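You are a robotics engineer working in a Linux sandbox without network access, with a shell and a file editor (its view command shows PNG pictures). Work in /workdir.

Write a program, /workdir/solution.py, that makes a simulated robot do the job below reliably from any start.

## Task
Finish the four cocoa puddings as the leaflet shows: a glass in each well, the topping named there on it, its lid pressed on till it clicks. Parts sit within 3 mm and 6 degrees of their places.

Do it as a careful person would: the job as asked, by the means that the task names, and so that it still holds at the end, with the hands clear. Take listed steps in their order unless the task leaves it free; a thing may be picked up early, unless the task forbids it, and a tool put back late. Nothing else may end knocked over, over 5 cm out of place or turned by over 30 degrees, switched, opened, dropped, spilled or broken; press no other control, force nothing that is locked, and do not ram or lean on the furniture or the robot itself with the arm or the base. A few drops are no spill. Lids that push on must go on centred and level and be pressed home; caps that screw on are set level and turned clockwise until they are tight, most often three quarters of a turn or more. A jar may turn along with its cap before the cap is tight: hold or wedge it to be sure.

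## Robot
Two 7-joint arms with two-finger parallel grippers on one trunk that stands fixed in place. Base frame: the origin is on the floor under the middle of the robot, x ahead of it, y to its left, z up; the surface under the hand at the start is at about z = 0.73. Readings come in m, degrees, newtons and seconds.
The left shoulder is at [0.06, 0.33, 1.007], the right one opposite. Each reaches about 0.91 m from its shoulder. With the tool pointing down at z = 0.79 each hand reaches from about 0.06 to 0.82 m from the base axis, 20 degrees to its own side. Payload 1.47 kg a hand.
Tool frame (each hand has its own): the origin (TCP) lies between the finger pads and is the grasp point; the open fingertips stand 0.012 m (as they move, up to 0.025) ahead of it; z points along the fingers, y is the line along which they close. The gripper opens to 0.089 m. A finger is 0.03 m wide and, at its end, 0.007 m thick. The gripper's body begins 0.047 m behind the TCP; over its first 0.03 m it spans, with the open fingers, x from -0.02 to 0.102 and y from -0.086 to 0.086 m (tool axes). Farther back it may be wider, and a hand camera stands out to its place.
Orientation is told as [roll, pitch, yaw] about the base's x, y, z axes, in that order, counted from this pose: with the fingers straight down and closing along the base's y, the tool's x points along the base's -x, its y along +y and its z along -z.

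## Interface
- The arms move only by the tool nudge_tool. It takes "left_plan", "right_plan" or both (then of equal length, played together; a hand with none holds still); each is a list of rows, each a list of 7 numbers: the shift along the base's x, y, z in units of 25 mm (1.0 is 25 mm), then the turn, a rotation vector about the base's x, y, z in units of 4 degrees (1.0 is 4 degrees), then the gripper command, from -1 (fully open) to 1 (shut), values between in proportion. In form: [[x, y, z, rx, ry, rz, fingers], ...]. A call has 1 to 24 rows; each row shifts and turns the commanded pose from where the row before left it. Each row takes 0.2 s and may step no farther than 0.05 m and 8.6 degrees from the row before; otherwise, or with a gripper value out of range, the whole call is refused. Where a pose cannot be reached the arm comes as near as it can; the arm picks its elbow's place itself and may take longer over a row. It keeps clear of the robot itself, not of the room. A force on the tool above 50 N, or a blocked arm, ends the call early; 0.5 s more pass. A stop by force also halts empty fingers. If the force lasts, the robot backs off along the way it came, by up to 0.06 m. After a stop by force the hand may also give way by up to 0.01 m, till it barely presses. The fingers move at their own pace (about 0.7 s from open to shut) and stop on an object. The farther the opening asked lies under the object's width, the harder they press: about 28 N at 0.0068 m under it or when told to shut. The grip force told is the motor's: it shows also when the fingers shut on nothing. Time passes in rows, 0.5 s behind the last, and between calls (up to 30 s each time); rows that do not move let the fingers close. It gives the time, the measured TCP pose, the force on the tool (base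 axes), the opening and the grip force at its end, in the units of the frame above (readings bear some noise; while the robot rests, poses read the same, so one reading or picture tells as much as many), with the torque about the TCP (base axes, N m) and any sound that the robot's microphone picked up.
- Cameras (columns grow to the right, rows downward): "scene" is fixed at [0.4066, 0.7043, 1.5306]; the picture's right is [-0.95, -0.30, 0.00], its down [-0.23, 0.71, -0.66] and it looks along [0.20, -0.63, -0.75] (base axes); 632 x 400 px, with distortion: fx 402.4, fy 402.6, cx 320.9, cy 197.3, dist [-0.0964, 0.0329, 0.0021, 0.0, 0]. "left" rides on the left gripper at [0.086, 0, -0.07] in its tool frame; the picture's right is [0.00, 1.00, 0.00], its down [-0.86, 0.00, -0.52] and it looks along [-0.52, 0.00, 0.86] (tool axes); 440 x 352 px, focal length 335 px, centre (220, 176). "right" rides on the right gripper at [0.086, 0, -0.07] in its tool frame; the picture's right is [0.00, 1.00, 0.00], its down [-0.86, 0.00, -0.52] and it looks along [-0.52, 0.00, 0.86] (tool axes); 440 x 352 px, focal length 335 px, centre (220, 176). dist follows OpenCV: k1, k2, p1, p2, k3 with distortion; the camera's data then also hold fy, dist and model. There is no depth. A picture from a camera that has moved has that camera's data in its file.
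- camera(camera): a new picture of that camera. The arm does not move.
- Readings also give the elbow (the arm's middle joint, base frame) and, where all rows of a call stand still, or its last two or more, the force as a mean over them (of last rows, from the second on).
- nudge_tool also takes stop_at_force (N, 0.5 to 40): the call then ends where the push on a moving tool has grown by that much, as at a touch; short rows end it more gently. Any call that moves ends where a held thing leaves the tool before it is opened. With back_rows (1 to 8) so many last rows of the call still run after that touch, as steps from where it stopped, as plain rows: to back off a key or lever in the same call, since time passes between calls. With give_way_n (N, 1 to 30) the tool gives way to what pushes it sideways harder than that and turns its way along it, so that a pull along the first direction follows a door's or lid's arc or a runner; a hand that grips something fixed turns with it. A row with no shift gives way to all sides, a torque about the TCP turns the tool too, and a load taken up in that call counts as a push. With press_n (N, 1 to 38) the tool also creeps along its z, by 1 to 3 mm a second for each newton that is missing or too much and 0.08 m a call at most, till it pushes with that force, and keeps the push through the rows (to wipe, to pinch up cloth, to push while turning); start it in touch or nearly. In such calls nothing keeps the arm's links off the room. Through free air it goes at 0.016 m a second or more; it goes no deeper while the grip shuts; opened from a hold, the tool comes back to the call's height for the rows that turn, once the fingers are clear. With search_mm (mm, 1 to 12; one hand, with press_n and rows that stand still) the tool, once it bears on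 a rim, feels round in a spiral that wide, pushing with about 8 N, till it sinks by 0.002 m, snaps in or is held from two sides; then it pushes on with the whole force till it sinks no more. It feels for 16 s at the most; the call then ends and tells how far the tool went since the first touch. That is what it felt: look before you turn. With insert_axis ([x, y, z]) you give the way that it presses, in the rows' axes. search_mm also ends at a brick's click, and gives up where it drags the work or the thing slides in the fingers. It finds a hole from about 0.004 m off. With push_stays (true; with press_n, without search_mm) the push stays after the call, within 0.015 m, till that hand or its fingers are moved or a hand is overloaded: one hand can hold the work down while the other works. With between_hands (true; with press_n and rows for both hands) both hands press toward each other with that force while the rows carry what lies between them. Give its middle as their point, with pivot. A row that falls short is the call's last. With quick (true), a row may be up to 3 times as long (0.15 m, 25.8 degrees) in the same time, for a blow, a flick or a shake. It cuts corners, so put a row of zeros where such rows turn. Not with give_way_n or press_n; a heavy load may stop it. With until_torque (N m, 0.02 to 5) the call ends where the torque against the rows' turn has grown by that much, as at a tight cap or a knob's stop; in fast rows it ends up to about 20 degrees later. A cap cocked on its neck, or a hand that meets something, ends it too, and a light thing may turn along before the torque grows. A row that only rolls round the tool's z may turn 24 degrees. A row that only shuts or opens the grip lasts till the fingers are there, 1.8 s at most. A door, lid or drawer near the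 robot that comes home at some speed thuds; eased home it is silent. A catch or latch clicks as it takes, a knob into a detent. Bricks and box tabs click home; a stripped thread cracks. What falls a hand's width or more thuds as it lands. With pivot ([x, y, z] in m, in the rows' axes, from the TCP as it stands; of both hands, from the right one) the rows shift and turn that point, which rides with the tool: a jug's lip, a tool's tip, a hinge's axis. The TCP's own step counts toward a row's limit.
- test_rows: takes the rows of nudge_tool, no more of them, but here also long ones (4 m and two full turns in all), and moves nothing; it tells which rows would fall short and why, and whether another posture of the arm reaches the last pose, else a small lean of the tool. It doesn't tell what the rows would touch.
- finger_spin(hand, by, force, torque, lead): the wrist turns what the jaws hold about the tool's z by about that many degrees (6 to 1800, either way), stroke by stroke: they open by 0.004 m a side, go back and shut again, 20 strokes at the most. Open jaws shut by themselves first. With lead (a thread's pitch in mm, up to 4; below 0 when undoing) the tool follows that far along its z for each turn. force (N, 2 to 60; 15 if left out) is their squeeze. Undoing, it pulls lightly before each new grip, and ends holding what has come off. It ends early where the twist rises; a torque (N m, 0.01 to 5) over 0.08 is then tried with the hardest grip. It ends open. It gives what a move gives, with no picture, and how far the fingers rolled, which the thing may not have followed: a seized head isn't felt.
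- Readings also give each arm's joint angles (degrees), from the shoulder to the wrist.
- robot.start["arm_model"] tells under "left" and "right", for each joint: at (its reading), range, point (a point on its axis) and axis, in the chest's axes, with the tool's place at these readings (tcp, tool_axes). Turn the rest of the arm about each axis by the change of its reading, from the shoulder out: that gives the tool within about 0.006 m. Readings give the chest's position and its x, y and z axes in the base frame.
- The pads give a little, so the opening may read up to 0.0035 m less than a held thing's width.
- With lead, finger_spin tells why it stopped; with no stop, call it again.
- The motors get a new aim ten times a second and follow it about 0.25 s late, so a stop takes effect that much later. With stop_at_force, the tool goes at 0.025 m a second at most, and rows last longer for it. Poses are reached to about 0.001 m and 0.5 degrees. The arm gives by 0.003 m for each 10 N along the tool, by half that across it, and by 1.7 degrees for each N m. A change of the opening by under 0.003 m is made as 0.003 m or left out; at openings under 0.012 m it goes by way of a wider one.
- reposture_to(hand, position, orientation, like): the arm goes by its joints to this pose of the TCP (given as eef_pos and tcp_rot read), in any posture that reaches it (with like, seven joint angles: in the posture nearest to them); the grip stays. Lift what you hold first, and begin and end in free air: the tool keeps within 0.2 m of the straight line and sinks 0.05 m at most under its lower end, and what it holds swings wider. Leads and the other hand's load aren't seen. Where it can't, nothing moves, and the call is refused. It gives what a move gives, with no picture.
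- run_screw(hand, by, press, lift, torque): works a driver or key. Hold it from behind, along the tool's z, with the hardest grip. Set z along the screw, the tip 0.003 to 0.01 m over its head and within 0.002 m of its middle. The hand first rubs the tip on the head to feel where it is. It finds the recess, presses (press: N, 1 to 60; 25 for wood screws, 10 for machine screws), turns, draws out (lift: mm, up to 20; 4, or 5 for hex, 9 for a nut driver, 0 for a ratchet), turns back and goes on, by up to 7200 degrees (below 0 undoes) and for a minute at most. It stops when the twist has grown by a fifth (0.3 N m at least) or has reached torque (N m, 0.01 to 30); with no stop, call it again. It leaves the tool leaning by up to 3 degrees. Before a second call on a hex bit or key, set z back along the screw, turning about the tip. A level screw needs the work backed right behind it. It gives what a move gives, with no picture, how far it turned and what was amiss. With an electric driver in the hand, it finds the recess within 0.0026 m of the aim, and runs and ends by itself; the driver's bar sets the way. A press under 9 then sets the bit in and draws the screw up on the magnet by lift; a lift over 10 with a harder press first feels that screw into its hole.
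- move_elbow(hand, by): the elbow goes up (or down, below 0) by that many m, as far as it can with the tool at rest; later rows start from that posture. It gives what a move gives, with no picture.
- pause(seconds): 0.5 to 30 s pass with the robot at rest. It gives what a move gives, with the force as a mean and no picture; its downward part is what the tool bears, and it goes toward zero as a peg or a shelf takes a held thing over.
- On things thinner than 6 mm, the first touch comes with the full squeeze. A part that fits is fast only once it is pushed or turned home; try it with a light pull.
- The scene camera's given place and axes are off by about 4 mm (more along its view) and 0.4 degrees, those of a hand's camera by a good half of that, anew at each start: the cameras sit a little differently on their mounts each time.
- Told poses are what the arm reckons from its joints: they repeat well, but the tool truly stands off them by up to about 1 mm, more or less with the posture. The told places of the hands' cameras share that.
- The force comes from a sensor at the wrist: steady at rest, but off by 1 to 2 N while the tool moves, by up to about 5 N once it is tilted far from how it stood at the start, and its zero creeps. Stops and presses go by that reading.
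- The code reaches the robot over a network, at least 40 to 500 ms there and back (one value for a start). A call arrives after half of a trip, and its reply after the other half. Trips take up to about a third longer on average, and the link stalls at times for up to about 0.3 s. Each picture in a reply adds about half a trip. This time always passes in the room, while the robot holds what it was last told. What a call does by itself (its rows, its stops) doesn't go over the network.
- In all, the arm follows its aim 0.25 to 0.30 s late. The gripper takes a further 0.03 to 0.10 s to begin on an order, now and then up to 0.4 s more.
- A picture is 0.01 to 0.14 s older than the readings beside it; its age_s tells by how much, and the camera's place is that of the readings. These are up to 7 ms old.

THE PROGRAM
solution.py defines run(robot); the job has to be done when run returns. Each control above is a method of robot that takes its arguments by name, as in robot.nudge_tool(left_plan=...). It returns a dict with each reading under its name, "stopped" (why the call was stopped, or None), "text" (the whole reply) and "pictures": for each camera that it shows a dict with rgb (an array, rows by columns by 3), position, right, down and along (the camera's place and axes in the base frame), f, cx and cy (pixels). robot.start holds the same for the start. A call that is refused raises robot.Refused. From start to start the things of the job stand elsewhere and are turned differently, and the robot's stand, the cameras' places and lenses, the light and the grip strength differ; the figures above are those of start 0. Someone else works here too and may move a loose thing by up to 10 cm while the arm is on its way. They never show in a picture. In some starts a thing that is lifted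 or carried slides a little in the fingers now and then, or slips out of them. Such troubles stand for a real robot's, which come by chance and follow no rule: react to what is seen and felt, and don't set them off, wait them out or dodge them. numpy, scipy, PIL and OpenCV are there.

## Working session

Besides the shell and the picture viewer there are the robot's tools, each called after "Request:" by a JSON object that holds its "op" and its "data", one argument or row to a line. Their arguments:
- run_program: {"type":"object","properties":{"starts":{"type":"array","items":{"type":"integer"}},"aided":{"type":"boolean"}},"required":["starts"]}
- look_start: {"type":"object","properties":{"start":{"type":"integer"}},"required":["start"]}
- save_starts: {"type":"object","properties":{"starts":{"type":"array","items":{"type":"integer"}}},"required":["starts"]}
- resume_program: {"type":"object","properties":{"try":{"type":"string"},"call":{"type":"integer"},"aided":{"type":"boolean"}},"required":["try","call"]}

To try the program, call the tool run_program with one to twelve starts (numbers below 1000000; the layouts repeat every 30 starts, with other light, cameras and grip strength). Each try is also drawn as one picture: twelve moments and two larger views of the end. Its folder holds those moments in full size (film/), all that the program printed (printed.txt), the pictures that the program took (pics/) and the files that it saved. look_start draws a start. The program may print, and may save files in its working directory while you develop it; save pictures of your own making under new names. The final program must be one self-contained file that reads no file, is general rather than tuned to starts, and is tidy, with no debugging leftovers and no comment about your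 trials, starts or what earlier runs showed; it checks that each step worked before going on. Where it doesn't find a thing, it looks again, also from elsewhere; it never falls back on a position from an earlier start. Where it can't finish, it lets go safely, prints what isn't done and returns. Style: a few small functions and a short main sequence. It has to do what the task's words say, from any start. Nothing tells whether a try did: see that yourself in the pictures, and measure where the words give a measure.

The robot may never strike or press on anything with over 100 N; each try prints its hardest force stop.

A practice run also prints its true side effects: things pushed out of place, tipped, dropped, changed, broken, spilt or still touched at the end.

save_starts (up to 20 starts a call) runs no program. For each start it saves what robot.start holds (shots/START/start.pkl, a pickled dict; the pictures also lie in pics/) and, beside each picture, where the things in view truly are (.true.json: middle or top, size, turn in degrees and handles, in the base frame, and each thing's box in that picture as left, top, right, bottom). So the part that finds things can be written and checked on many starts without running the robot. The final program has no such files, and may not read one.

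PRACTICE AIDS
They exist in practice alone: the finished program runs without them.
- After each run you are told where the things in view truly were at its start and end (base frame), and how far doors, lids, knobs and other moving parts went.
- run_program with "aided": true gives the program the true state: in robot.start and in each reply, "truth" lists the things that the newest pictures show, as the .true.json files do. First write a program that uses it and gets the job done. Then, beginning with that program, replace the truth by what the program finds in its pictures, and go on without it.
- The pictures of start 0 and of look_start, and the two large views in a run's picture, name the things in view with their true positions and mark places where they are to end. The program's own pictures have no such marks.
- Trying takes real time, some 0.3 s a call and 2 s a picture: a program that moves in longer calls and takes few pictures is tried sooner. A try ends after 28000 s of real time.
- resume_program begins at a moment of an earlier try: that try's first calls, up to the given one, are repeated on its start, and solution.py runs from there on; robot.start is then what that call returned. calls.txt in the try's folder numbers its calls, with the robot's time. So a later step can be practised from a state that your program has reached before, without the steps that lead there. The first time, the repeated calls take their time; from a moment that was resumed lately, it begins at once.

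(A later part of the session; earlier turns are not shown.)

Request:
{"op": "run_program", "data": {
  "starts": [18],
  "aided": true
}}

```text
start 18: the program ran to its end; ended at 3078 s after 1773 calls; force stops 1, the hardest at 50 N; side effects: none; picture: runs/013_start18/film.png
truly, at the start (base frame, m): marble serving block middle [0.639, 0.113, 0.743], turned -90.0 degrees; glass of cocoa pudding middle [0.553, 0.372, 0.771], turned -88.0 degrees; strawberry middle [0.749, -0.031, 0.752], turned 144.0 degrees; glass of cocoa pudding middle [0.542, 0.295, 0.771], turned -73.0 degrees; meringue middle [0.722, -0.126, 0.752], turned -120.0 degrees; glass of cocoa pudding middle [0.683, 0.367, 0.771], turned 50.0 degrees; pistachio macaron middle [0.68, -0.024, 0.749], turned -41.0 degrees; glass of cocoa pudding middle [0.636, 0.278, 0.771], turned 29.0 degrees; chocolate truffle middle [0.778, -0.261, 0.741], turned 15.0 degrees; dome lid middle [0.641, -0.103, 0.757], turned 128.0 degrees; dome lid middle [0.689, -0.203, 0.757], turned 56.0 degrees; dome lid middle [0.807, -0.189, 0.747], turned -52.0 degrees; dome lid middle [0.534, -0.322, 0.747], turned 103.0 degrees; topping board middle [0.615, -0.14, 0.735], turned -90.0 degrees; glass board middle [0.614, 0.33, 0.735], turned -88.0 degrees
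truly, at the end (base frame, m): marble serving block middle [0.639, 0.113, 0.743], turned -90.0 degrees; glass of cocoa pudding middle [0.604, 0.158, 0.771], turned -102.0 degrees; strawberry middle [0.696, 0.155, 0.806], turned 144.0 degrees; glass of cocoa pudding middle [0.698, 0.069, 0.771], turned -98.0 degrees; meringue middle [0.698, 0.068, 0.806], turned -122.0 degrees; glass of cocoa pudding middle [0.407, 0.055, 0.756], turned 51.0 degrees; pistachio macaron middle [0.604, 0.158, 0.803], turned -32.0 degrees; glass of cocoa pudding middle [0.697, 0.156, 0.771], turned 19.0 degrees; chocolate truffle middle [0.603, 0.069, 0.751], turned 64.0 degrees; dome lid middle [0.697, 0.156, 0.811], turned 145.0 degrees; dome lid middle [0.698, 0.069, 0.811], turned 75.0 degrees; dome lid middle [0.604, 0.158, 0.811], turned -34.0 degrees; dome lid middle [0.608, 0.068, 0.773], turned -107.0 degrees; glass board middle [0.614, 0.33, 0.735], turned -88.0 degrees
glass: what is seen does not look like the glass
glass: what is seen does not look like the glass
glass: what is seen does not look like the glass
glass: what is seen does not look like the glass
glass: the glass does not show where it is looked for
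glass: it slipped out of the fingers
glass: the glass does not show where it is looked for
glass: the right hand met something on its way
glass: what is seen does not look like the glass
glass: the right hand met something on its way
glass: the right hand met something on its way
glass: the right hand met something on its way
glass: the right hand met something on its way
Not done: the glass of the truffle pudding
truffle: no hand can take the truffle where it is
truffle: no hand can take the truffle where it is
truffle: no hand can take the truffle where it is
truffle: no hand can take the truffle where it is
truffle: no hand can take the truffle where it is
truffle: no hand can take the truffle where it is
truffle: no hand can take the truffle where it is
truffle: no hand can take the truffle where it is
truffle: no hand can take the truffle where it is
truffle: no hand can take the truffle where it is
truffle: no hand can take the truffle where it is
Not done: the truffle of the truffle pudding
Not done: the lid of the truffle pudding
```

```bash
cd /workdir && ls && wc -l src/*.py
```

```text
dev
pics
runs
shots
solution.py
src
start0
  167 src/a_base.py
  220 src/b_see.py
  153 src/c_fit.py
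  145 src/d_arm.py
  136 src/e_scene.py
  105 src/f_plan.py
  173 src/g_job.py
 1099 total
```

```bash
cd /workdir && cat src/a_base.py src/b_see.py
```

```text
"""Finishes four cocoa puddings: glasses into the wells, then the toppings, then the lids.

Lengths are in metres and angles in degrees, in the robot's base frame unless told otherwise.
"""
import itertools
import warnings
from collections import namedtuple

import cv2
import numpy as np
from scipy.spatial.transform import Rotation

UP = np.array([0.0, 0.0, 1.0])
TABLE, BOARD_TOP, WELL_FLOOR, BLOCK_TOP = 0.730, 0.740, 0.740, 0.756
BLOCK_SIZE = (0.176, 0.196)
BOARD_SIZES = ((0.26, 0.30), (0.18, 0.26))
LEAFLET_WIDTH = 0.42
WELLS = np.array([(-0.044, 0.058), (0.044, 0.058), (-0.044, -0.036), (0.044, -0.036)])
LABELS = WELLS - (0, 0.043)
LABEL_SIZE = (0.074, 0.0155)
PUDDING_TOP, LID_SEAT = 0.054, 0.055           # heights over a glass's foot
TOPPINGS = ('meringue', 'strawberry', 'truffle', 'macaron')    # in the leaflet's order

# shape: (radius, height) corners of the part that shows its colour
# tint: weights on (log R/G, log B/G, log G) that set it off from wood, and contrast: by how much
# waist: height at which it is gripped, and width: its width there
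Kind = namedtuple('Kind', 'shape tint contrast least radius height waist width')


def mm(*values):
    return np.array(values, float) / 1000


KINDS = {
    'lid': Kind(mm((29.1, 0), (29.3, 8)), (1, 1, 0), 0.5, 0.25, *mm(29.5, 34, 15, 51.5)),
    'glass': Kind(mm((24.2, 54)), (1, 1, 0), 0.25, 0.4, *mm(26, 62, 36, 52)),
    'strawberry': Kind(mm((11.5, 0), (12.9, 3.5), (12.5, 10), (9.3, 17.5), (3.1, 23.5)),
                       (1, 0, 0), 0.7, 0.4, *mm(13, 24, 7, 25.6)),
    'macaron': Kind(mm((11.3, 0), (14.8, 2.5), (15, 14.3), (11.5, 17.5)),
                    (-1, -1, 0), 0.55, 0.4, *mm(15, 18, 13, 29.3)),
    'meringue': Kind(mm((10.9, 0), (12.8, 3.2), (12.2, 9), (6.5, 17.4), (0.8, 23.8)),
                     (-1, 1, 0.4), 0.6, 0.4, *mm(12.8, 24, 6.5, 24.3)),
    'truffle': Kind(mm((9.7, 0), (11.8, 3), (12.7, 8), (12.5, 11.5), (10.5, 16.5), (7.5, 19.6), (3, 21.7)),
                    (1, 1, -0.1), 0.27, 0.4, *mm(12.8, 22, 9, 25.5)),
}

Pose = namedtuple('Pose', 'point axes')        # of the tool; either part may be an array of many
OPEN = 0.0888
SHOULDERS = {'left': np.array([0.06, 0.33, 1.007]), 'right': np.array([0.06, -0.33, 1.007])}
CAMERA = np.array([0.086, 0, -0.07])           # in the tool frame, as are its axes
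CAMERA_AXES = np.array([[0, 1, 0], [-0.856, 0, -0.517], [-0.517, 0, 0.856]])


class Mishap(Exception):
    """A step did not go as it should."""


# ---------------------------------------------------------------- geometry

def unit(v):
    return v / np.linalg.norm(v, axis=-1, keepdims=True)


def circle(n):
    a = np.arange(n) * 2 * np.pi / n
    return np.stack([np.cos(a), np.sin(a)], -1)


def at_height(xy, z):
    xy = np.asarray(xy, float)
    return np.concatenate([xy, np.full(xy.shape[:-1] + (1,), z)], -1)


def combos(*values):
    return np.array(list(itertools.product(*values)), float)


def laid(points, pose):
    """Flat points moved to a pose (x, y, yaw), or to each of many."""
    pose = np.asarray(pose, float)[..., None, :]
    c, s = np.cos(np.radians(pose[..., 2])), np.sin(np.radians(pose[..., 2]))
    u, v = np.asarray(points).T
    return np.stack([pose[..., 0] + c * u - s * v, pose[..., 1] + s * u + c * v], -1)


def local(points, pose):
    """The two coordinates of points as seen from a flat pose (x, y, yaw)."""
    c, s = np.cos(np.radians(pose[2])), np.sin(np.radians(pose[2]))
    x, y = points[..., 0] - pose[0], points[..., 1] - pose[1]
    return c * x + s * y, c * y - s * x


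def distance(points, place):
    """The level distance of points from a place."""
    return np.hypot(points[..., 0] - place[0], points[..., 1] - place[1])


def frame(size, grow=0.0, centre=(0, 0), n=12):
    """Points along the sides of a rectangle that is grown by so much."""
    (a, b), t = np.array(size) / 2, np.linspace(-0.85, 0.85, n)
    sides = [combos((-b - grow, b + grow), t * a)[:, ::-1], combos((-a - grow, a + grow), t * b)]
    return np.vstack(sides) + centre


def climb(score, start, span, n=9):
    """The best-scoring parameters within the span of the start, and their score."""
    best, grid = np.array(start, float), combos(*[np.linspace(-1, 1, n)] * len(start))
    for level in range(4):
        trials = best + grid * np.array(span) / 3.5 ** level
        scores = np.nan_to_num(score(trials), nan=-9)
        best = trials[scores.argmax()]
    return best, scores.max()


def swing(leans):
    """The turn that swings straight down by so many degrees toward (x, y)."""
    return Rotation.from_rotvec(at_height(np.asarray(leans)[..., ::-1] * (1, -1), 0), degrees=True)


def tool_axes(angles):
    """Tool axes for (lean toward x, lean toward y, twist); the twist tells the camera's side."""
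    twist = Rotation.from_rotvec(angles[..., 2:] * UP, degrees=True)
    return (swing(angles[..., :2]) * twist).as_matrix() * (1, -1, -1)


def tool_angles(axes):
    lean = np.degrees(np.arccos(np.clip(-axes[..., 2:, 2], -1, 1))) * unit(axes[..., :2, 2] + 1e-12)
    x = swing(-lean).apply(axes[..., 0].copy())
    return np.concatenate([lean, np.degrees(np.arctan2(x[..., 1:2], x[..., :1]))], -1)


def tilted(yaw, tilt, spin=0):
    """Axes of a tool whose fingers swing by tilt toward yaw, with its camera on that side."""
    yaw, tilt, spin = np.broadcast_arrays(yaw, tilt, spin)
    way = np.radians(yaw)
    return tool_axes(np.stack([tilt * np.cos(way), tilt * np.sin(way), yaw + spin], -1))


def placed(points, pose):
    """Points of the tool frame in the base frame, for one pose or for each of many."""
    return pose.point[..., None, :] + points @ np.swapaxes(pose.axes, -1, -2)


def shifted(pose, by):
    return Pose(pose.point + by, pose.axes)


def fingertip(width):
    """How far the fingertips stand ahead of the TCP at this opening."""
    return 0.012 + 0.055 * (np.sqrt(1 - (0.644 - (OPEN - width) / 0.11) ** 2) - 0.765)


def finger_boxes(width):
    """Pad, finger and knuckle of either side as (x range, y range, z range) in the tool frame."""
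    y, z = width / 2, fingertip(width)
    parts = [(0.016, y, y + 0.007, z - 0.012, z), (0.016, y, y + 0.013, z - 0.042, z - 0.012),
             (0.017, y, y + 0.030, z - 0.060, z - 0.036)]
    return [((-x, x), (s * y0, s * y1), (z0, z1)) for x, y0, y1, z0, z1 in parts for s in (-1, 1)]


def hand_points(width):
    """Points all over the hand in the tool frame, the denser the nearer to the fingertips."""
    body = [((-0.025, 0.107), (-0.090, 0.090), (-0.080, -0.042)),
            ((-0.064, 0.050), (-0.050, 0.050), (-0.280, -0.076))]
    steps = [0.004] * 2 + [0.012] * 4 + [0.022, 0.04]
    return np.vstack([combos(*[np.linspace(a, b, 2 + int(abs(b - a) / step)) for a, b in box])
                      for box, step in zip(finger_boxes(width) + body, steps)])


# ---------------------------------------------------------------- pictures

class View:
    """A hand camera's picture as (log R/G, log B/G, log G); NaN where something hides the room."""

    def __init__(self, picture, offset=(0, 0, 0)):
        self.axes = np.array([picture[k] for k in ('right', 'down', 'along')])
        self.eye = picture['position'] + np.array(offset) @ self.axes
        self.f, self.centre = picture['f'], np.array([picture['cx'], picture['cy']]) - 0.5
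        smooth = cv2.GaussianBlur(np.asarray(picture['rgb'], np.float32), (0, 0), 0.7)
        r, g, b = cv2.split(np.log(smooth + 6))
        self.colour = np.dstack([r - g, b - g, g])

    def project(self, points):
        q = (points - self.eye) @ self.axes.T
        return q[..., :2] / np.maximum(q[..., 2:], 0.01) * self.f + self.centre

    def rays(self, pixels):
        return unit(at_height((pixels - self.centre) / self.f, 1) @ self.axes)

    def read(self, pixels):
        grid = pixels.reshape(-1, pixels.shape[-2], 2).astype(np.float32)
        found = cv2.remap(self.colour, grid, None, cv2.INTER_LINEAR, borderValue=[np.nan] * 3)
        return found.reshape(pixels.shape[:-1] + (3,))

    def sample(self, points):
        return self.read(self.project(points))

    def hide(self, points):
        """Blanks out the hull of these points."""
        mask = np.zeros(self.colour.shape[:2], np.uint8)
        cv2.fillConvexPoly(mask, cv2.convexHull(self.project(points).round().astype(np.int32)), 1)
        self.colour[cv2.dilate(mask, np.ones((5, 5))) > 0] = np.nan


def camera_offset(pictures):
    """Where a camera truly sits on its mount, from the grey fingers' edges against the wood."""
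    y = OPEN / 2
    edges = [((0.012, y, 0.0112), (-0.012, y, 0.0112)), ((-0.0152, y, 0.008), (-0.0152, y, -0.008)),
             ((0.0150, 0.0500, 0.0112), (0.0150, 0.0475, 0.0112)),
             ((0.0160, 0.0505, 0.0), (0.0160, 0.0505, 0.008))]
    lines = np.array([np.linspace(a, b, 8)[::s] * (1, s, 1) for a, b in edges for s in (-1, 1)])
    view = View(dict(pictures[0], position=CAMERA, right=CAMERA_AXES[0], down=CAMERA_AXES[1],
                     along=CAMERA_AXES[2]))
    view.colour = np.mean([View(p).colour for p in pictures], 0)
    ends = view.project(lines)
    inward = unit(ends[:, -1:] - ends[:, :1])[..., ::-1] * (1, -1)

    def sides(offsets, by):
        pixels = view.project(lines - (offsets @ CAMERA_AXES)[:, None, None])
        return [view.read((pixels + d * inward).reshape(len(offsets), -1, 2)) for d in (by, -by)]

    def greyer(offsets):
        return np.nan_to_num(np.subtract(*sides(offsets, 3)) @ PALE).mean(-1)

    def sharper(offsets):
        return sum(np.nan_to_num(abs(np.subtract(*np.exp(sides(offsets, by))[..., 2]))).mean(-1)
                   for by in (0.7, 1.5))

    global DBG2; DBG2 = view, lines
    rough, _ = climb(lambda o: greyer(o) + sharper(o) / 100, (0, 0, 0), mm(9, 9, 9), n=15)
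    return climb(sharper, rough, mm(0.7, 1, 2))[0] - mm(0, 0.6, 0)


# ---------------------------------------------------------------- finding things

CELL = 0.002
GRID = np.stack(np.meshgrid(np.arange(0.28, 1.0, CELL), np.arange(-0.66, 0.68, CELL),
                            indexing='ij'), -1)
PALE = np.array([-1.0, 1.0, 0.0])              # tint of marble and paper


def from_above(views, z, grid=GRID):
    return np.array([view.sample(at_height(grid, z)) for view in views])


def match(image, plus, minus, yaws):
    """(x, y, yaw, contrast) of a flat pattern of points at each cell's best yaw, the best first."""
    half = int(np.linalg.norm(np.vstack([plus, minus]), axis=1).max() / CELL) + 2
    image = cv2.GaussianBlur(np.nan_to_num(image).astype(np.float32), (0, 0), 0.8)
    scores = []
    for yaw in yaws:
        kernel = np.zeros((2 * half + 1,) * 2, np.float32)
        for points, sign in ((plus, 1), (minus, -1)):
            cells = (laid(points, (0, 0, yaw)) / CELL).round().astype(int) + half
            np.add.at(kernel, tuple(cells.T), sign / len(points))
        scores.append(cv2.filter2D(image, -1, kernel, borderType=cv2.BORDER_CONSTANT))
    found = np.dstack([GRID, yaws[np.argmax(scores, 0)], np.max(scores, 0)]).reshape(-1, 4)
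    return found[np.argsort(-found[:, 3])]


def label_frames(grow):
    return np.vstack([frame(LABEL_SIZE, grow, centre, 8) for centre in LABELS])


def fit_block(views, pose, turn=4):
    """The block's pose refined on its labels' edges, and the share of those edges that shows."""
    def contrast(poses):
        steps = [np.clip(view.sample(at_height(laid(label_frames(d), poses), BLOCK_TOP))[..., 2]
                         - view.sample(at_height(laid(label_frames(-d), poses), BLOCK_TOP))[..., 2],
                         0, 1) for view in views for d in mm(0.7, 1.6)]
        return np.nan_to_num(np.nanmean(steps, 0)).mean(-1)

    return climb(contrast, pose, (0.006, 0.006, turn))


def relief(maps, limit):
    """How far each cell stands out from its surroundings, over all these maps."""
    around = [cv2.GaussianBlur(np.nan_to_num(m), (0, 0), 6)
              / cv2.GaussianBlur(np.isfinite(m) * 1.0, (0, 0), 6) for m in np.float64(maps)]
    return np.nanmean(np.clip((maps - np.array(around)) / limit, -1, 1), 0)


def paleness(maps):
    """How much paler than the wood each cell of each map is."""
    return np.array([m - np.nanpercentile(m, 25) for m in maps @ PALE])


def find_block(views):
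    plus = np.vstack([label_frames(0.003), frame(BLOCK_SIZE, -0.003)])
    minus = np.vstack([label_frames(-0.002), frame(BLOCK_SIZE, 0.004)])
    image = relief(from_above(views, BLOCK_TOP) @ (PALE + UP), 0.6)
    return fit_block(views, match(image, plus, minus, np.arange(0, 360, 3))[0, :3])


def read_labels(views, block):
    """The topping that is named under each well."""
    def ink(image):
        rows, columns = np.nonzero(image > 0.5 * image.max())
        word = image[rows.min():rows.max() + 1, columns.min():columns.max() + 1]
        word = cv2.GaussianBlur(cv2.resize(word, (120, 16), interpolation=cv2.INTER_AREA), (0, 0), 1.5)
        return unit((word - word.mean()).ravel())

    patch = combos(np.arange(0.0058, -0.006, -0.0004), np.arange(-0.0352, 0.0354, 0.0004))[:, ::-1]
    seen = []
    for centre in LABELS:
        points = at_height(laid(patch + centre, block), BLOCK_TOP).reshape(30, -1, 3)
        words = [np.exp(view.sample(points)[..., 2]) for view in views]
        seen.append([ink(w - np.percentile(w, 10)) for w in words if np.isfinite(w).all()])
    drawn = {name: ink(cv2.putText(np.zeros((80, 520), np.float32), name.upper(), (10, 60),
                                   cv2.FONT_HERSHEY_SIMPLEX, 2, 1.0, 7)) for name in TOPPINGS}
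    fits = [{name: np.mean([word @ drawn[name] for word in words] or [0]) for name in TOPPINGS}
            for words in seen]
    global DBG; DBG = fits
    return max(itertools.permutations(TOPPINGS), key=lambda names: sum(map(dict.get, fits, names)))


def fit_board(views, pose, size):
    """The board's pose refined on those of its edges whose side wall is turned away."""
    def sharpness(poses):
        inner, outer = (at_height(laid(frame(size, d), poses), BOARD_TOP) for d in mm(-0.8, 0.8))
        steps = np.array([np.where(np.sum(unit(outer - inner) * (view.eye - outer), -1) < 0.03,
                                   (view.sample(inner) - view.sample(outer)) @ (1, 0, 1), np.nan)
                          for view in views])
        steps = np.nanmean(np.clip(steps, -0.25, 0.25).reshape(len(views), len(poses), 8, -1), (0, 3))
        return np.nanmean(abs(steps), -1)

    return climb(sharpness, pose, (0.004, 0.004, 1), n=9)[0]


def cross_grain(maps):
    """From -1 where the grain runs as on most of the table to 1 where it runs across that."""
    dx, dy = np.nan_to_num(np.gradient(maps, axis=(1, 2)))
    grain = (dx + 1j * dy) ** 2 / (dx ** 2 + dy ** 2 + 1e-4)
    across = -(grain * np.conj(grain.sum() / abs(grain.sum()))).real
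    return np.nanmean(np.where(np.isfinite(maps), across, np.nan), 0)


def find_boards(views):
    """Pose and size of each board; their wood is redder than the table's and has its own grain."""
    maps = from_above(views, BOARD_TOP)
    for m in maps:
        odd = abs(cv2.GaussianBlur(m[..., 0], (3, 3), 0) - np.nanmedian(m[..., 0]) - 0.03) > 0.18
        m[cv2.dilate(np.uint8(odd), np.ones((5, 5))) > 0] = np.nan
    image = relief(maps[..., 0], 0.04) + cross_grain(maps[..., 2])
    large, small = (match(image, *[np.vstack([frame(size, s * d, n=40) for d in mm(3, 7, 11)])
                                   for s in (-1, 1)], np.arange(0, 180, 1.5)) for size in BOARD_SIZES)

    def apart(found, other):
        return found[np.linalg.norm(found[:, :2] - other[:2], axis=1) > 0.22][0]

    pair = max([(large[0], apart(small, large[0])), (apart(large, small[0]), small[0])],
               key=lambda pair: pair[0][3] + pair[1][3])
    return [(fit_board(views, found[:3], size), size, BOARD_TOP) for found, size in zip(pair, BOARD_SIZES)]


def find_leaflet(views):
    """The pose of the middle of the leaflet's foot; its x axis points away from the robot."""
    image = np.nanmedian(paleness(from_above(views, TABLE)), 0)
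    along = np.linspace(-0.5, 0.5, 40) * (LEAFLET_WIDTH - 0.01)
    beside = combos(mm(3, 6, 9, 12, 15), np.outer((-1, 1), LEAFLET_WIDTH / 2 + mm(15, 25, 35)).ravel())
    return match(np.clip(image, 0, 0.5), combos(mm(3, 9, 20), along),
                 np.vstack([combos(mm(-3, -8), along), beside]), np.arange(-30, 31, 1.5))[0]


def roundness(views, name, grid, foot):
    """For each view and cell, up to 1: how fully an outline of this kind's size and tint closes round it."""
    kind = KINDS[name]
    radius, z = kind.shape[kind.shape[:, 0].argmax()]
    scores = []
    for colours in from_above(views, foot + (0.008 if name == 'lid' else max(z, 0.009)), grid):
        tint = (colours @ kind.tint / kind.contrast).astype(np.float32)

        def beside(by):
            return cv2.warpAffine(tint, np.float32([[1, 0, -by[1] / CELL], [0, 1, -by[0] / CELL]]),
                                  tint.shape[::-1], borderValue=np.nan)

        steps = []
        for way in circle(16):
            outer = beside(way * (radius + 0.004))
            if name == 'lid':
                step = beside(way * 0.027) - np.maximum(outer, beside(way * 0.019))
            else:
                step = np.minimum(beside(way * (radius - 0.004)), beside(way * radius * 0.3)) - outer
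            steps.append(np.clip(step, -0.5, 1))
        steps = np.array(steps)
        scores.append(np.where(np.isfinite(steps).sum(0) >= 13, np.nanmean(steps, 0), np.nan))
    return np.array(scores)
```

```bash
cd /workdir && cat src/c_fit.py src/d_arm.py
```

```text
# ---------------------------------------------------------------- measuring a thing

EDGE_NOISE = 0.0005


class Thing:
    """A round thing: the middle of its foot and the axis that points to its top."""

    def __init__(self, name, foot, axis=UP):
        self.name, self.kind, self.foot, self.axis = name, KINDS[name], np.array(foot, float), axis

    @property
    def lean(self):
        return np.degrees(np.arccos(np.clip(self.axis[2], -1, 1)))

    @property
    def middle(self):
        return self.at(self.kind.height / 2)

    def at(self, height):
        return self.foot + height * self.axis

    def rings(self, shape):
        side = unit(np.cross(self.axis, (0.6, 0.8, 0.013)))
        ring = circle(24) @ [side, np.cross(self.axis, side)]
        return np.vstack([self.at(z) + r * ring for r, z in shape])

    def hull(self):
        """Points round the whole thing, its clear parts included."""
        kind = self.kind
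        return self.rings(kind.shape if self.name in TOPPINGS else [(kind.radius, 0), (kind.radius, kind.height)])

    def follow(self, before, after):
        """Moves along with a tool that goes from one pose to the other."""
        turn = after.axes @ before.axes.T
        self.foot, self.axis = after.point + turn @ (self.foot - before.point), turn @ self.axis


def extent(kind, cosines):
    """How far a thing's coloured part reaches from its foot in ways at these cosines to its axis."""
    radii, heights = kind.shape.T
    cosines = np.asarray(cosines)[..., None]
    return (radii * np.sqrt(np.maximum(1 - cosines ** 2, 0)) + heights * cosines).max(-1)


def closed_path(strength):
    """The strongest smooth path round a table of rays by steps along them."""
    rays, steps = strength.shape
    jump = 0.03 * np.subtract.outer(np.arange(steps), np.arange(steps)) ** 2
    total, before = np.zeros(steps), []
    for row in np.vstack([strength] * 2):
        options = total - jump
        before.append(options.argmax(1))
        total = options.max(1) + row
    path = [total.argmax()]
    for choice in before[:0:-1]:
        path.append(choice[path[-1]])
    return np.roll(path[::-1][rays // 2:rays // 2 + rays], rays // 2)


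def outline(view, thing, leeway):
    """Outward normals of planes through the camera that graze the thing's coloured part."""
    kind, ways = thing.kind, circle(72)
    expected = view.project(thing.rings(kind.shape))
    middle = (expected.min(0) + expected.max(0)) / 2
    reach = ((expected - middle) @ ways.T).max(0)
    radii = (reach[:, None] / np.maximum(ways @ ways.T, 1e-6)).min(0)
    scale = view.f / np.linalg.norm(thing.at(kind.waist) - view.eye)
    offsets = np.arange(-leeway * scale - 4, leeway * scale + 4, 0.5)
    pixels = middle + np.maximum(radii[:, None] + offsets, 0)[..., None] * ways[:, None]
    colours = view.read(pixels)
    tint = colours @ kind.tint / kind.contrast
    light = np.exp(colours * (1, 1, 0) + colours[..., 2:])
    light /= np.nanmean(light, (1, 2), keepdims=True)
    tinted = np.tanh((tint[:, 1:-11] + tint[:, 3:-9] - tint[:, 9:-3] - tint[:, 11:-1]) / 2)
    sharp = np.linalg.norm(light[:, 5:-7] - light[:, 7:-5], axis=-1)
    steps = 0.4 * tinted + 0.4 * np.tanh(sharp / 0.5) * (1 + tinted)
    path = closed_path(np.nan_to_num(steps))
    rays = np.arange(len(ways))
    near = np.clip(path[:, None] + np.arange(-2, 3), 0, steps.shape[1] - 1)
    clear = (steps[rays, path] > 0.12) & np.isfinite(steps[rays[:, None], near]).all(1)
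    path = (np.roll(path, 1) + 2 * path + np.roll(path, -1)) / 4
    points = middle + (radii + offsets[6] + 0.5 * path)[:, None] * ways
    touch = (points @ ways[::2].T).argmax(0)
    usable = (clear & np.roll(clear, 1) & np.roll(clear, -1))[touch]
    ends = view.rays(points[touch]), view.rays(points[touch] + ways[::2, ::-1] * (1, -1))
    global DBG3; DBG3 = points, clear
    return unit(np.cross(*ends))[usable]


def fit_feet(thing, views, outlines, axes, spread):
    """For each trial axis, the foot that fits the outlines best and its misfit. The foot is
    expected within the spread of where it was, and each camera may be a little off its place."""
    normals = np.vstack(outlines)
    if len(normals) < 8 * len(views):
        raise Mishap(f'the {thing.name} does not show where it is looked for')
    which = np.repeat(np.arange(len(views)), [len(planes) for planes in outlines])
    eyes = np.array([view.eye for view in views])[which]
    wanted = (np.sum(normals * (eyes - thing.foot), -1) - extent(thing.kind, axes @ normals.T)) / EDGE_NOISE
    slack = [normals * (which == i)[:, None] * 0.0006 for i in range(len(views))]
    rows = np.hstack([normals * spread, np.full((len(normals), 1), 0.0001), *slack]) / EDGE_NOISE
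    weights = np.ones_like(wanted)
    for _ in range(6):
        weighted = weights[:, None] * rows.T
        fit = np.linalg.solve(weighted @ rows + np.eye(rows.shape[1]), weighted @ wanted[..., None])[..., 0]
        errors = fit @ rows.T - wanted
        weights = 1 / (1 + errors ** 2)
    misfit = (np.log1p(errors ** 2).sum(-1) + (fit ** 2).sum(-1)) / len(normals)
    return thing.foot + fit[:, :3] * spread, misfit


def leaned(leans):
    """Axes for leans given as (toward x, toward y) in degrees."""
    return swing(np.negative(leans)).apply(UP)


def fit_thing(views, thing, levels):
    """The thing's pose from several views. It stands or lies on one of these levels, and it is
    unlikely to lean unless there is a step between them."""
    def fit(leans):
        leans *= np.linalg.norm(leans, axis=-1, keepdims=True) > slight
        axes, lean = leaned(leans), np.linalg.norm(leans, axis=-1)
        feet, misfit = fit_feet(thing, views, outlines, axes, mm(20, 20, 20))
        lowest = feet[:, 2] - (extent(thing.kind, -axes[:, 2]) if thing.name != 'glass' else 0)
        afloat = abs(np.subtract.outer(lowest, levels)).min(-1) / 0.002
        unsteady = 0.03 + 0.12 * ((lean < 100) & (len(levels) == 1))
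        return feet, misfit + 0.02 * np.minimum(afloat, 3) ** 2 + unsteady * (lean > 0)

    slight, span = {'glass': (6, 12), 'lid': (5, 30), 'macaron': (8, 80)}.get(thing.name, (25, 170))
    for leeway in mm(7, 3, 2):
        outlines = [outline(view, thing, leeway) for view in views]
        lean, score = climb(lambda leans: -fit(leans)[1], (0, 0), (span, span), n=17)
        thing = Thing(thing.name, fit(lean[None])[0][0], leaned(lean))
    global DBG4; DBG4 = -score, sum(map(len, outlines))
    if -score > 1.3:
        raise Mishap(f'what is seen does not look like the {thing.name}')
    level = levels[abs(levels - thing.foot[2]).argmin()]
    if thing.lean < 1 and abs(level - thing.foot[2]) < 0.004:
        thing.foot[2] = level
    return thing


def refit(view, thing):
    """The thing with its place corrected from one view; its lean and height are taken as known."""
    for leeway in mm(6, 2):
        feet, misfit = fit_feet(thing, [view], [outline(view, thing, leeway)], thing.axis[None], mm(6, 6, 0.7))
        thing = Thing(thing.name, at_height(feet[0, :2], thing.foot[2]), thing.axis)
    global DBG4; DBG4 = misfit[0], len(outline(view, thing, leeway))
    if misfit[0] > 1.5:
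        raise Mishap(f'what is seen does not look like the {thing.name}')
    return thing


# ---------------------------------------------------------------- the arms

CLEAR_HEIGHT, TRAVEL_HEIGHT = 0.88, 0.94       # of the TCP: over all things, and for a swing by the joints
TAME_JOINTS = [0, 0, 0, 110, 0, 60, 0]


def raised(pose, height):
    return shifted(pose, np.maximum(height - pose.point[..., 2:], 0) * UP)


class Arm:
    def __init__(self, robot, side):
        self.robot, self.side, self.shoulder = robot, side, SHOULDERS[side]
        self.reply, self.opening, self.load = robot.start, OPEN, None
        self.offset, self.shunned = None, []       # of its camera on the mount; poses that went wrong

    def reading(self, name):
        return np.array(self.reply[f'{self.side}_{name}'])

    @property
    def pose(self):
        turn = Rotation.from_euler('xyz', self.reading('tcp_rot'), degrees=True)
        return Pose(self.reading('eef_pos'), turn.as_matrix() * (-1, 1, -1))

    def bearing(self, point):
        return np.degrees(np.arctan2(*(point - self.shoulder).T[1::-1]))

    def angles(self, pose):
        """The tool's angles, with the twist within half a turn of the arm's bearing."""
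        angles, bearing = tool_angles(pose.axes), self.bearing(pose.point)
        angles[..., 2] = (angles[..., 2] - bearing + 180) % 360 - 180 + bearing
        return angles

    def strain(self, poses):
        """How awkward each pose is for this arm; infinite where it is out of reach."""
        z, angles, bearing = poses.axes[..., 2], self.angles(poses), self.bearing(poses.point)
        wrists = np.array([poses.point, raised(poses, CLEAR_HEIGHT).point]) - 0.247 * z - self.shoulder
        reach = np.hypot(np.sum(wrists * z, -1), np.linalg.norm(np.cross(wrists, z), axis=-1) - 0.076).max(0)
        aside = angles[..., 1] * np.cos(np.radians(bearing)) - angles[..., 0] * np.sin(np.radians(bearing))
        twist = angles[..., 2] - bearing
        cost = (np.maximum(abs(reach - 0.45) - 0.12, 0) / 0.03) ** 2 + (aside / 15) ** 2 + (twist / 90) ** 2
        for point, axes in self.shunned:
            cost += 5 * ((distance(poses.point, point) < 0.03) & (np.sum(poses.axes * axes, (-1, -2)) > 2.9))
        return np.where((reach < 0.617) & (abs(twist) < 140) & (abs(aside) < 38), cost, np.inf)

    def path(self, start, goal, step):
        """Poses from the start to the goal, a row apart."""
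        a, b = (np.r_[pose.point, self.angles(pose)] for pose in (start, goal))
        turn = np.linalg.norm((b - a)[3:5]) + abs(b - a)[5]
        path = np.linspace(a, b, 2 + int(max(np.linalg.norm((b - a)[:3]) / step, turn / 8)))
        return Pose(path[:, :3], tool_axes(path[:, 3:]))

    def nudge(self, steps, openings=None, **options):
        """Runs rows; tells whether they ran to their end."""
        commands = 1 - 2 * np.broadcast_to(self.opening if openings is None else openings, len(steps)) / OPEN
        rows = np.c_[steps, np.clip(commands, -1, 1)].tolist()
        for first in range(0, len(rows), 24):
            before = self.pose
            self.reply = self.robot.nudge_tool(**{f'{self.side}_plan': rows[first:first + 24]}, **options)
            if self.load:
                self.load.follow(before, self.pose)
                if 'left the tool' in (self.reply['stopped'] or ''):
                    raise Mishap('it slipped out of the fingers')
            if self.reply['stopped']:
                return False
        return True

    def glide(self, goal, step=0.03, **options):
        """Goes straight to the goal; tells whether nothing stopped it."""
        points, axes = self.path(self.pose, goal, step)
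        turns = Rotation.from_matrix(axes[1:] @ axes[:-1].transpose(0, 2, 1)).as_rotvec(degrees=True)
        return self.nudge(np.c_[np.diff(points, axis=0) / 0.025, turns / 4], **options)

    def miss(self, goal):
        turn = Rotation.from_matrix(goal.axes @ self.pose.axes.T).magnitude()
        return max(np.linalg.norm(goal.point - self.pose.point), 0.03 * turn)

    def fail(self, goal, why):
        self.shunned.append(goal)
        raise Mishap(f'the {self.side} hand {why}')

    def move(self, goal, step=0.03, **options):
        if self.miss(goal) > 0.001 and not self.glide(goal, step, **options):
            self.fail(goal, 'met something on its way')
        if self.miss(goal) > 0.005:
            self.fail(goal, 'fell short')

    def lower(self, goal, step=0.005):
        self.move(goal, step, stop_at_force=4)

    def settle(self, goal):
        for _ in range(4):
            if self.miss(goal) > 0.0006:
                self.glide(goal)

    def fingers(self, *openings):
        if abs(self.reading('width') - openings).max() > 0.0002:
            self.opening = openings[-1]
            self.nudge(np.zeros((len(openings) + 1, 6)), [*openings, self.opening])

    def aloft(self, pose):
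        """The pose drawn up to the travel height, and a little toward the shoulder."""
        inward = unit((self.shoulder - pose.point) * (1, 1, 0))
        return shifted(raised(pose, TRAVEL_HEIGHT), 0.03 * inward * (pose.point[2] < TRAVEL_HEIGHT - 0.01))

    def rise(self):
        for lift in (lambda pose: raised(pose, CLEAR_HEIGHT), self.aloft):
            if self.miss(lift(self.pose)) > 0.01:
                self.glide(lift(self.pose))

    def travel(self, goal, opening=OPEN):
        """Rises, goes by its joints into a tame posture over the goal, and comes down to it."""
        self.rise()
        self.fingers(opening)
        point, axes = self.aloft(goal)
        turn = Rotation.from_matrix(axes * (-1, 1, -1)).as_euler('xyz', degrees=True)
        try:
            self.reply = self.robot.reposture_to(hand=self.side, position=point.tolist(),
                                                 orientation=turn.tolist(), like=TAME_JOINTS)
        except self.robot.Refused:
            self.fail(goal, 'found no way')
        if self.miss(goal) > 0.005:
            self.move(raised(goal, CLEAR_HEIGHT))
            self.lower(goal)

    def park(self):
        goal = Pose(np.array([0.42, np.sign(self.shoulder[1]) * 0.5, 1.0]), tilted(0, 31))
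        if self.miss(goal) > 0.01:
            self.travel(goal)

    def picture(self):
        return self.robot.camera(camera=self.side)['pictures'][self.side]

    def view(self, picture):
        """The picture with the fingers blanked out."""
        view = View(picture, self.offset)
        axes = view.axes.T @ CAMERA_AXES
        for box in finger_boxes(self.reading('width')):
            view.hide(placed(combos(*box), Pose(picture['position'] - axes @ CAMERA, axes)))
        return view

    def look(self):
        return self.view(self.picture())
```

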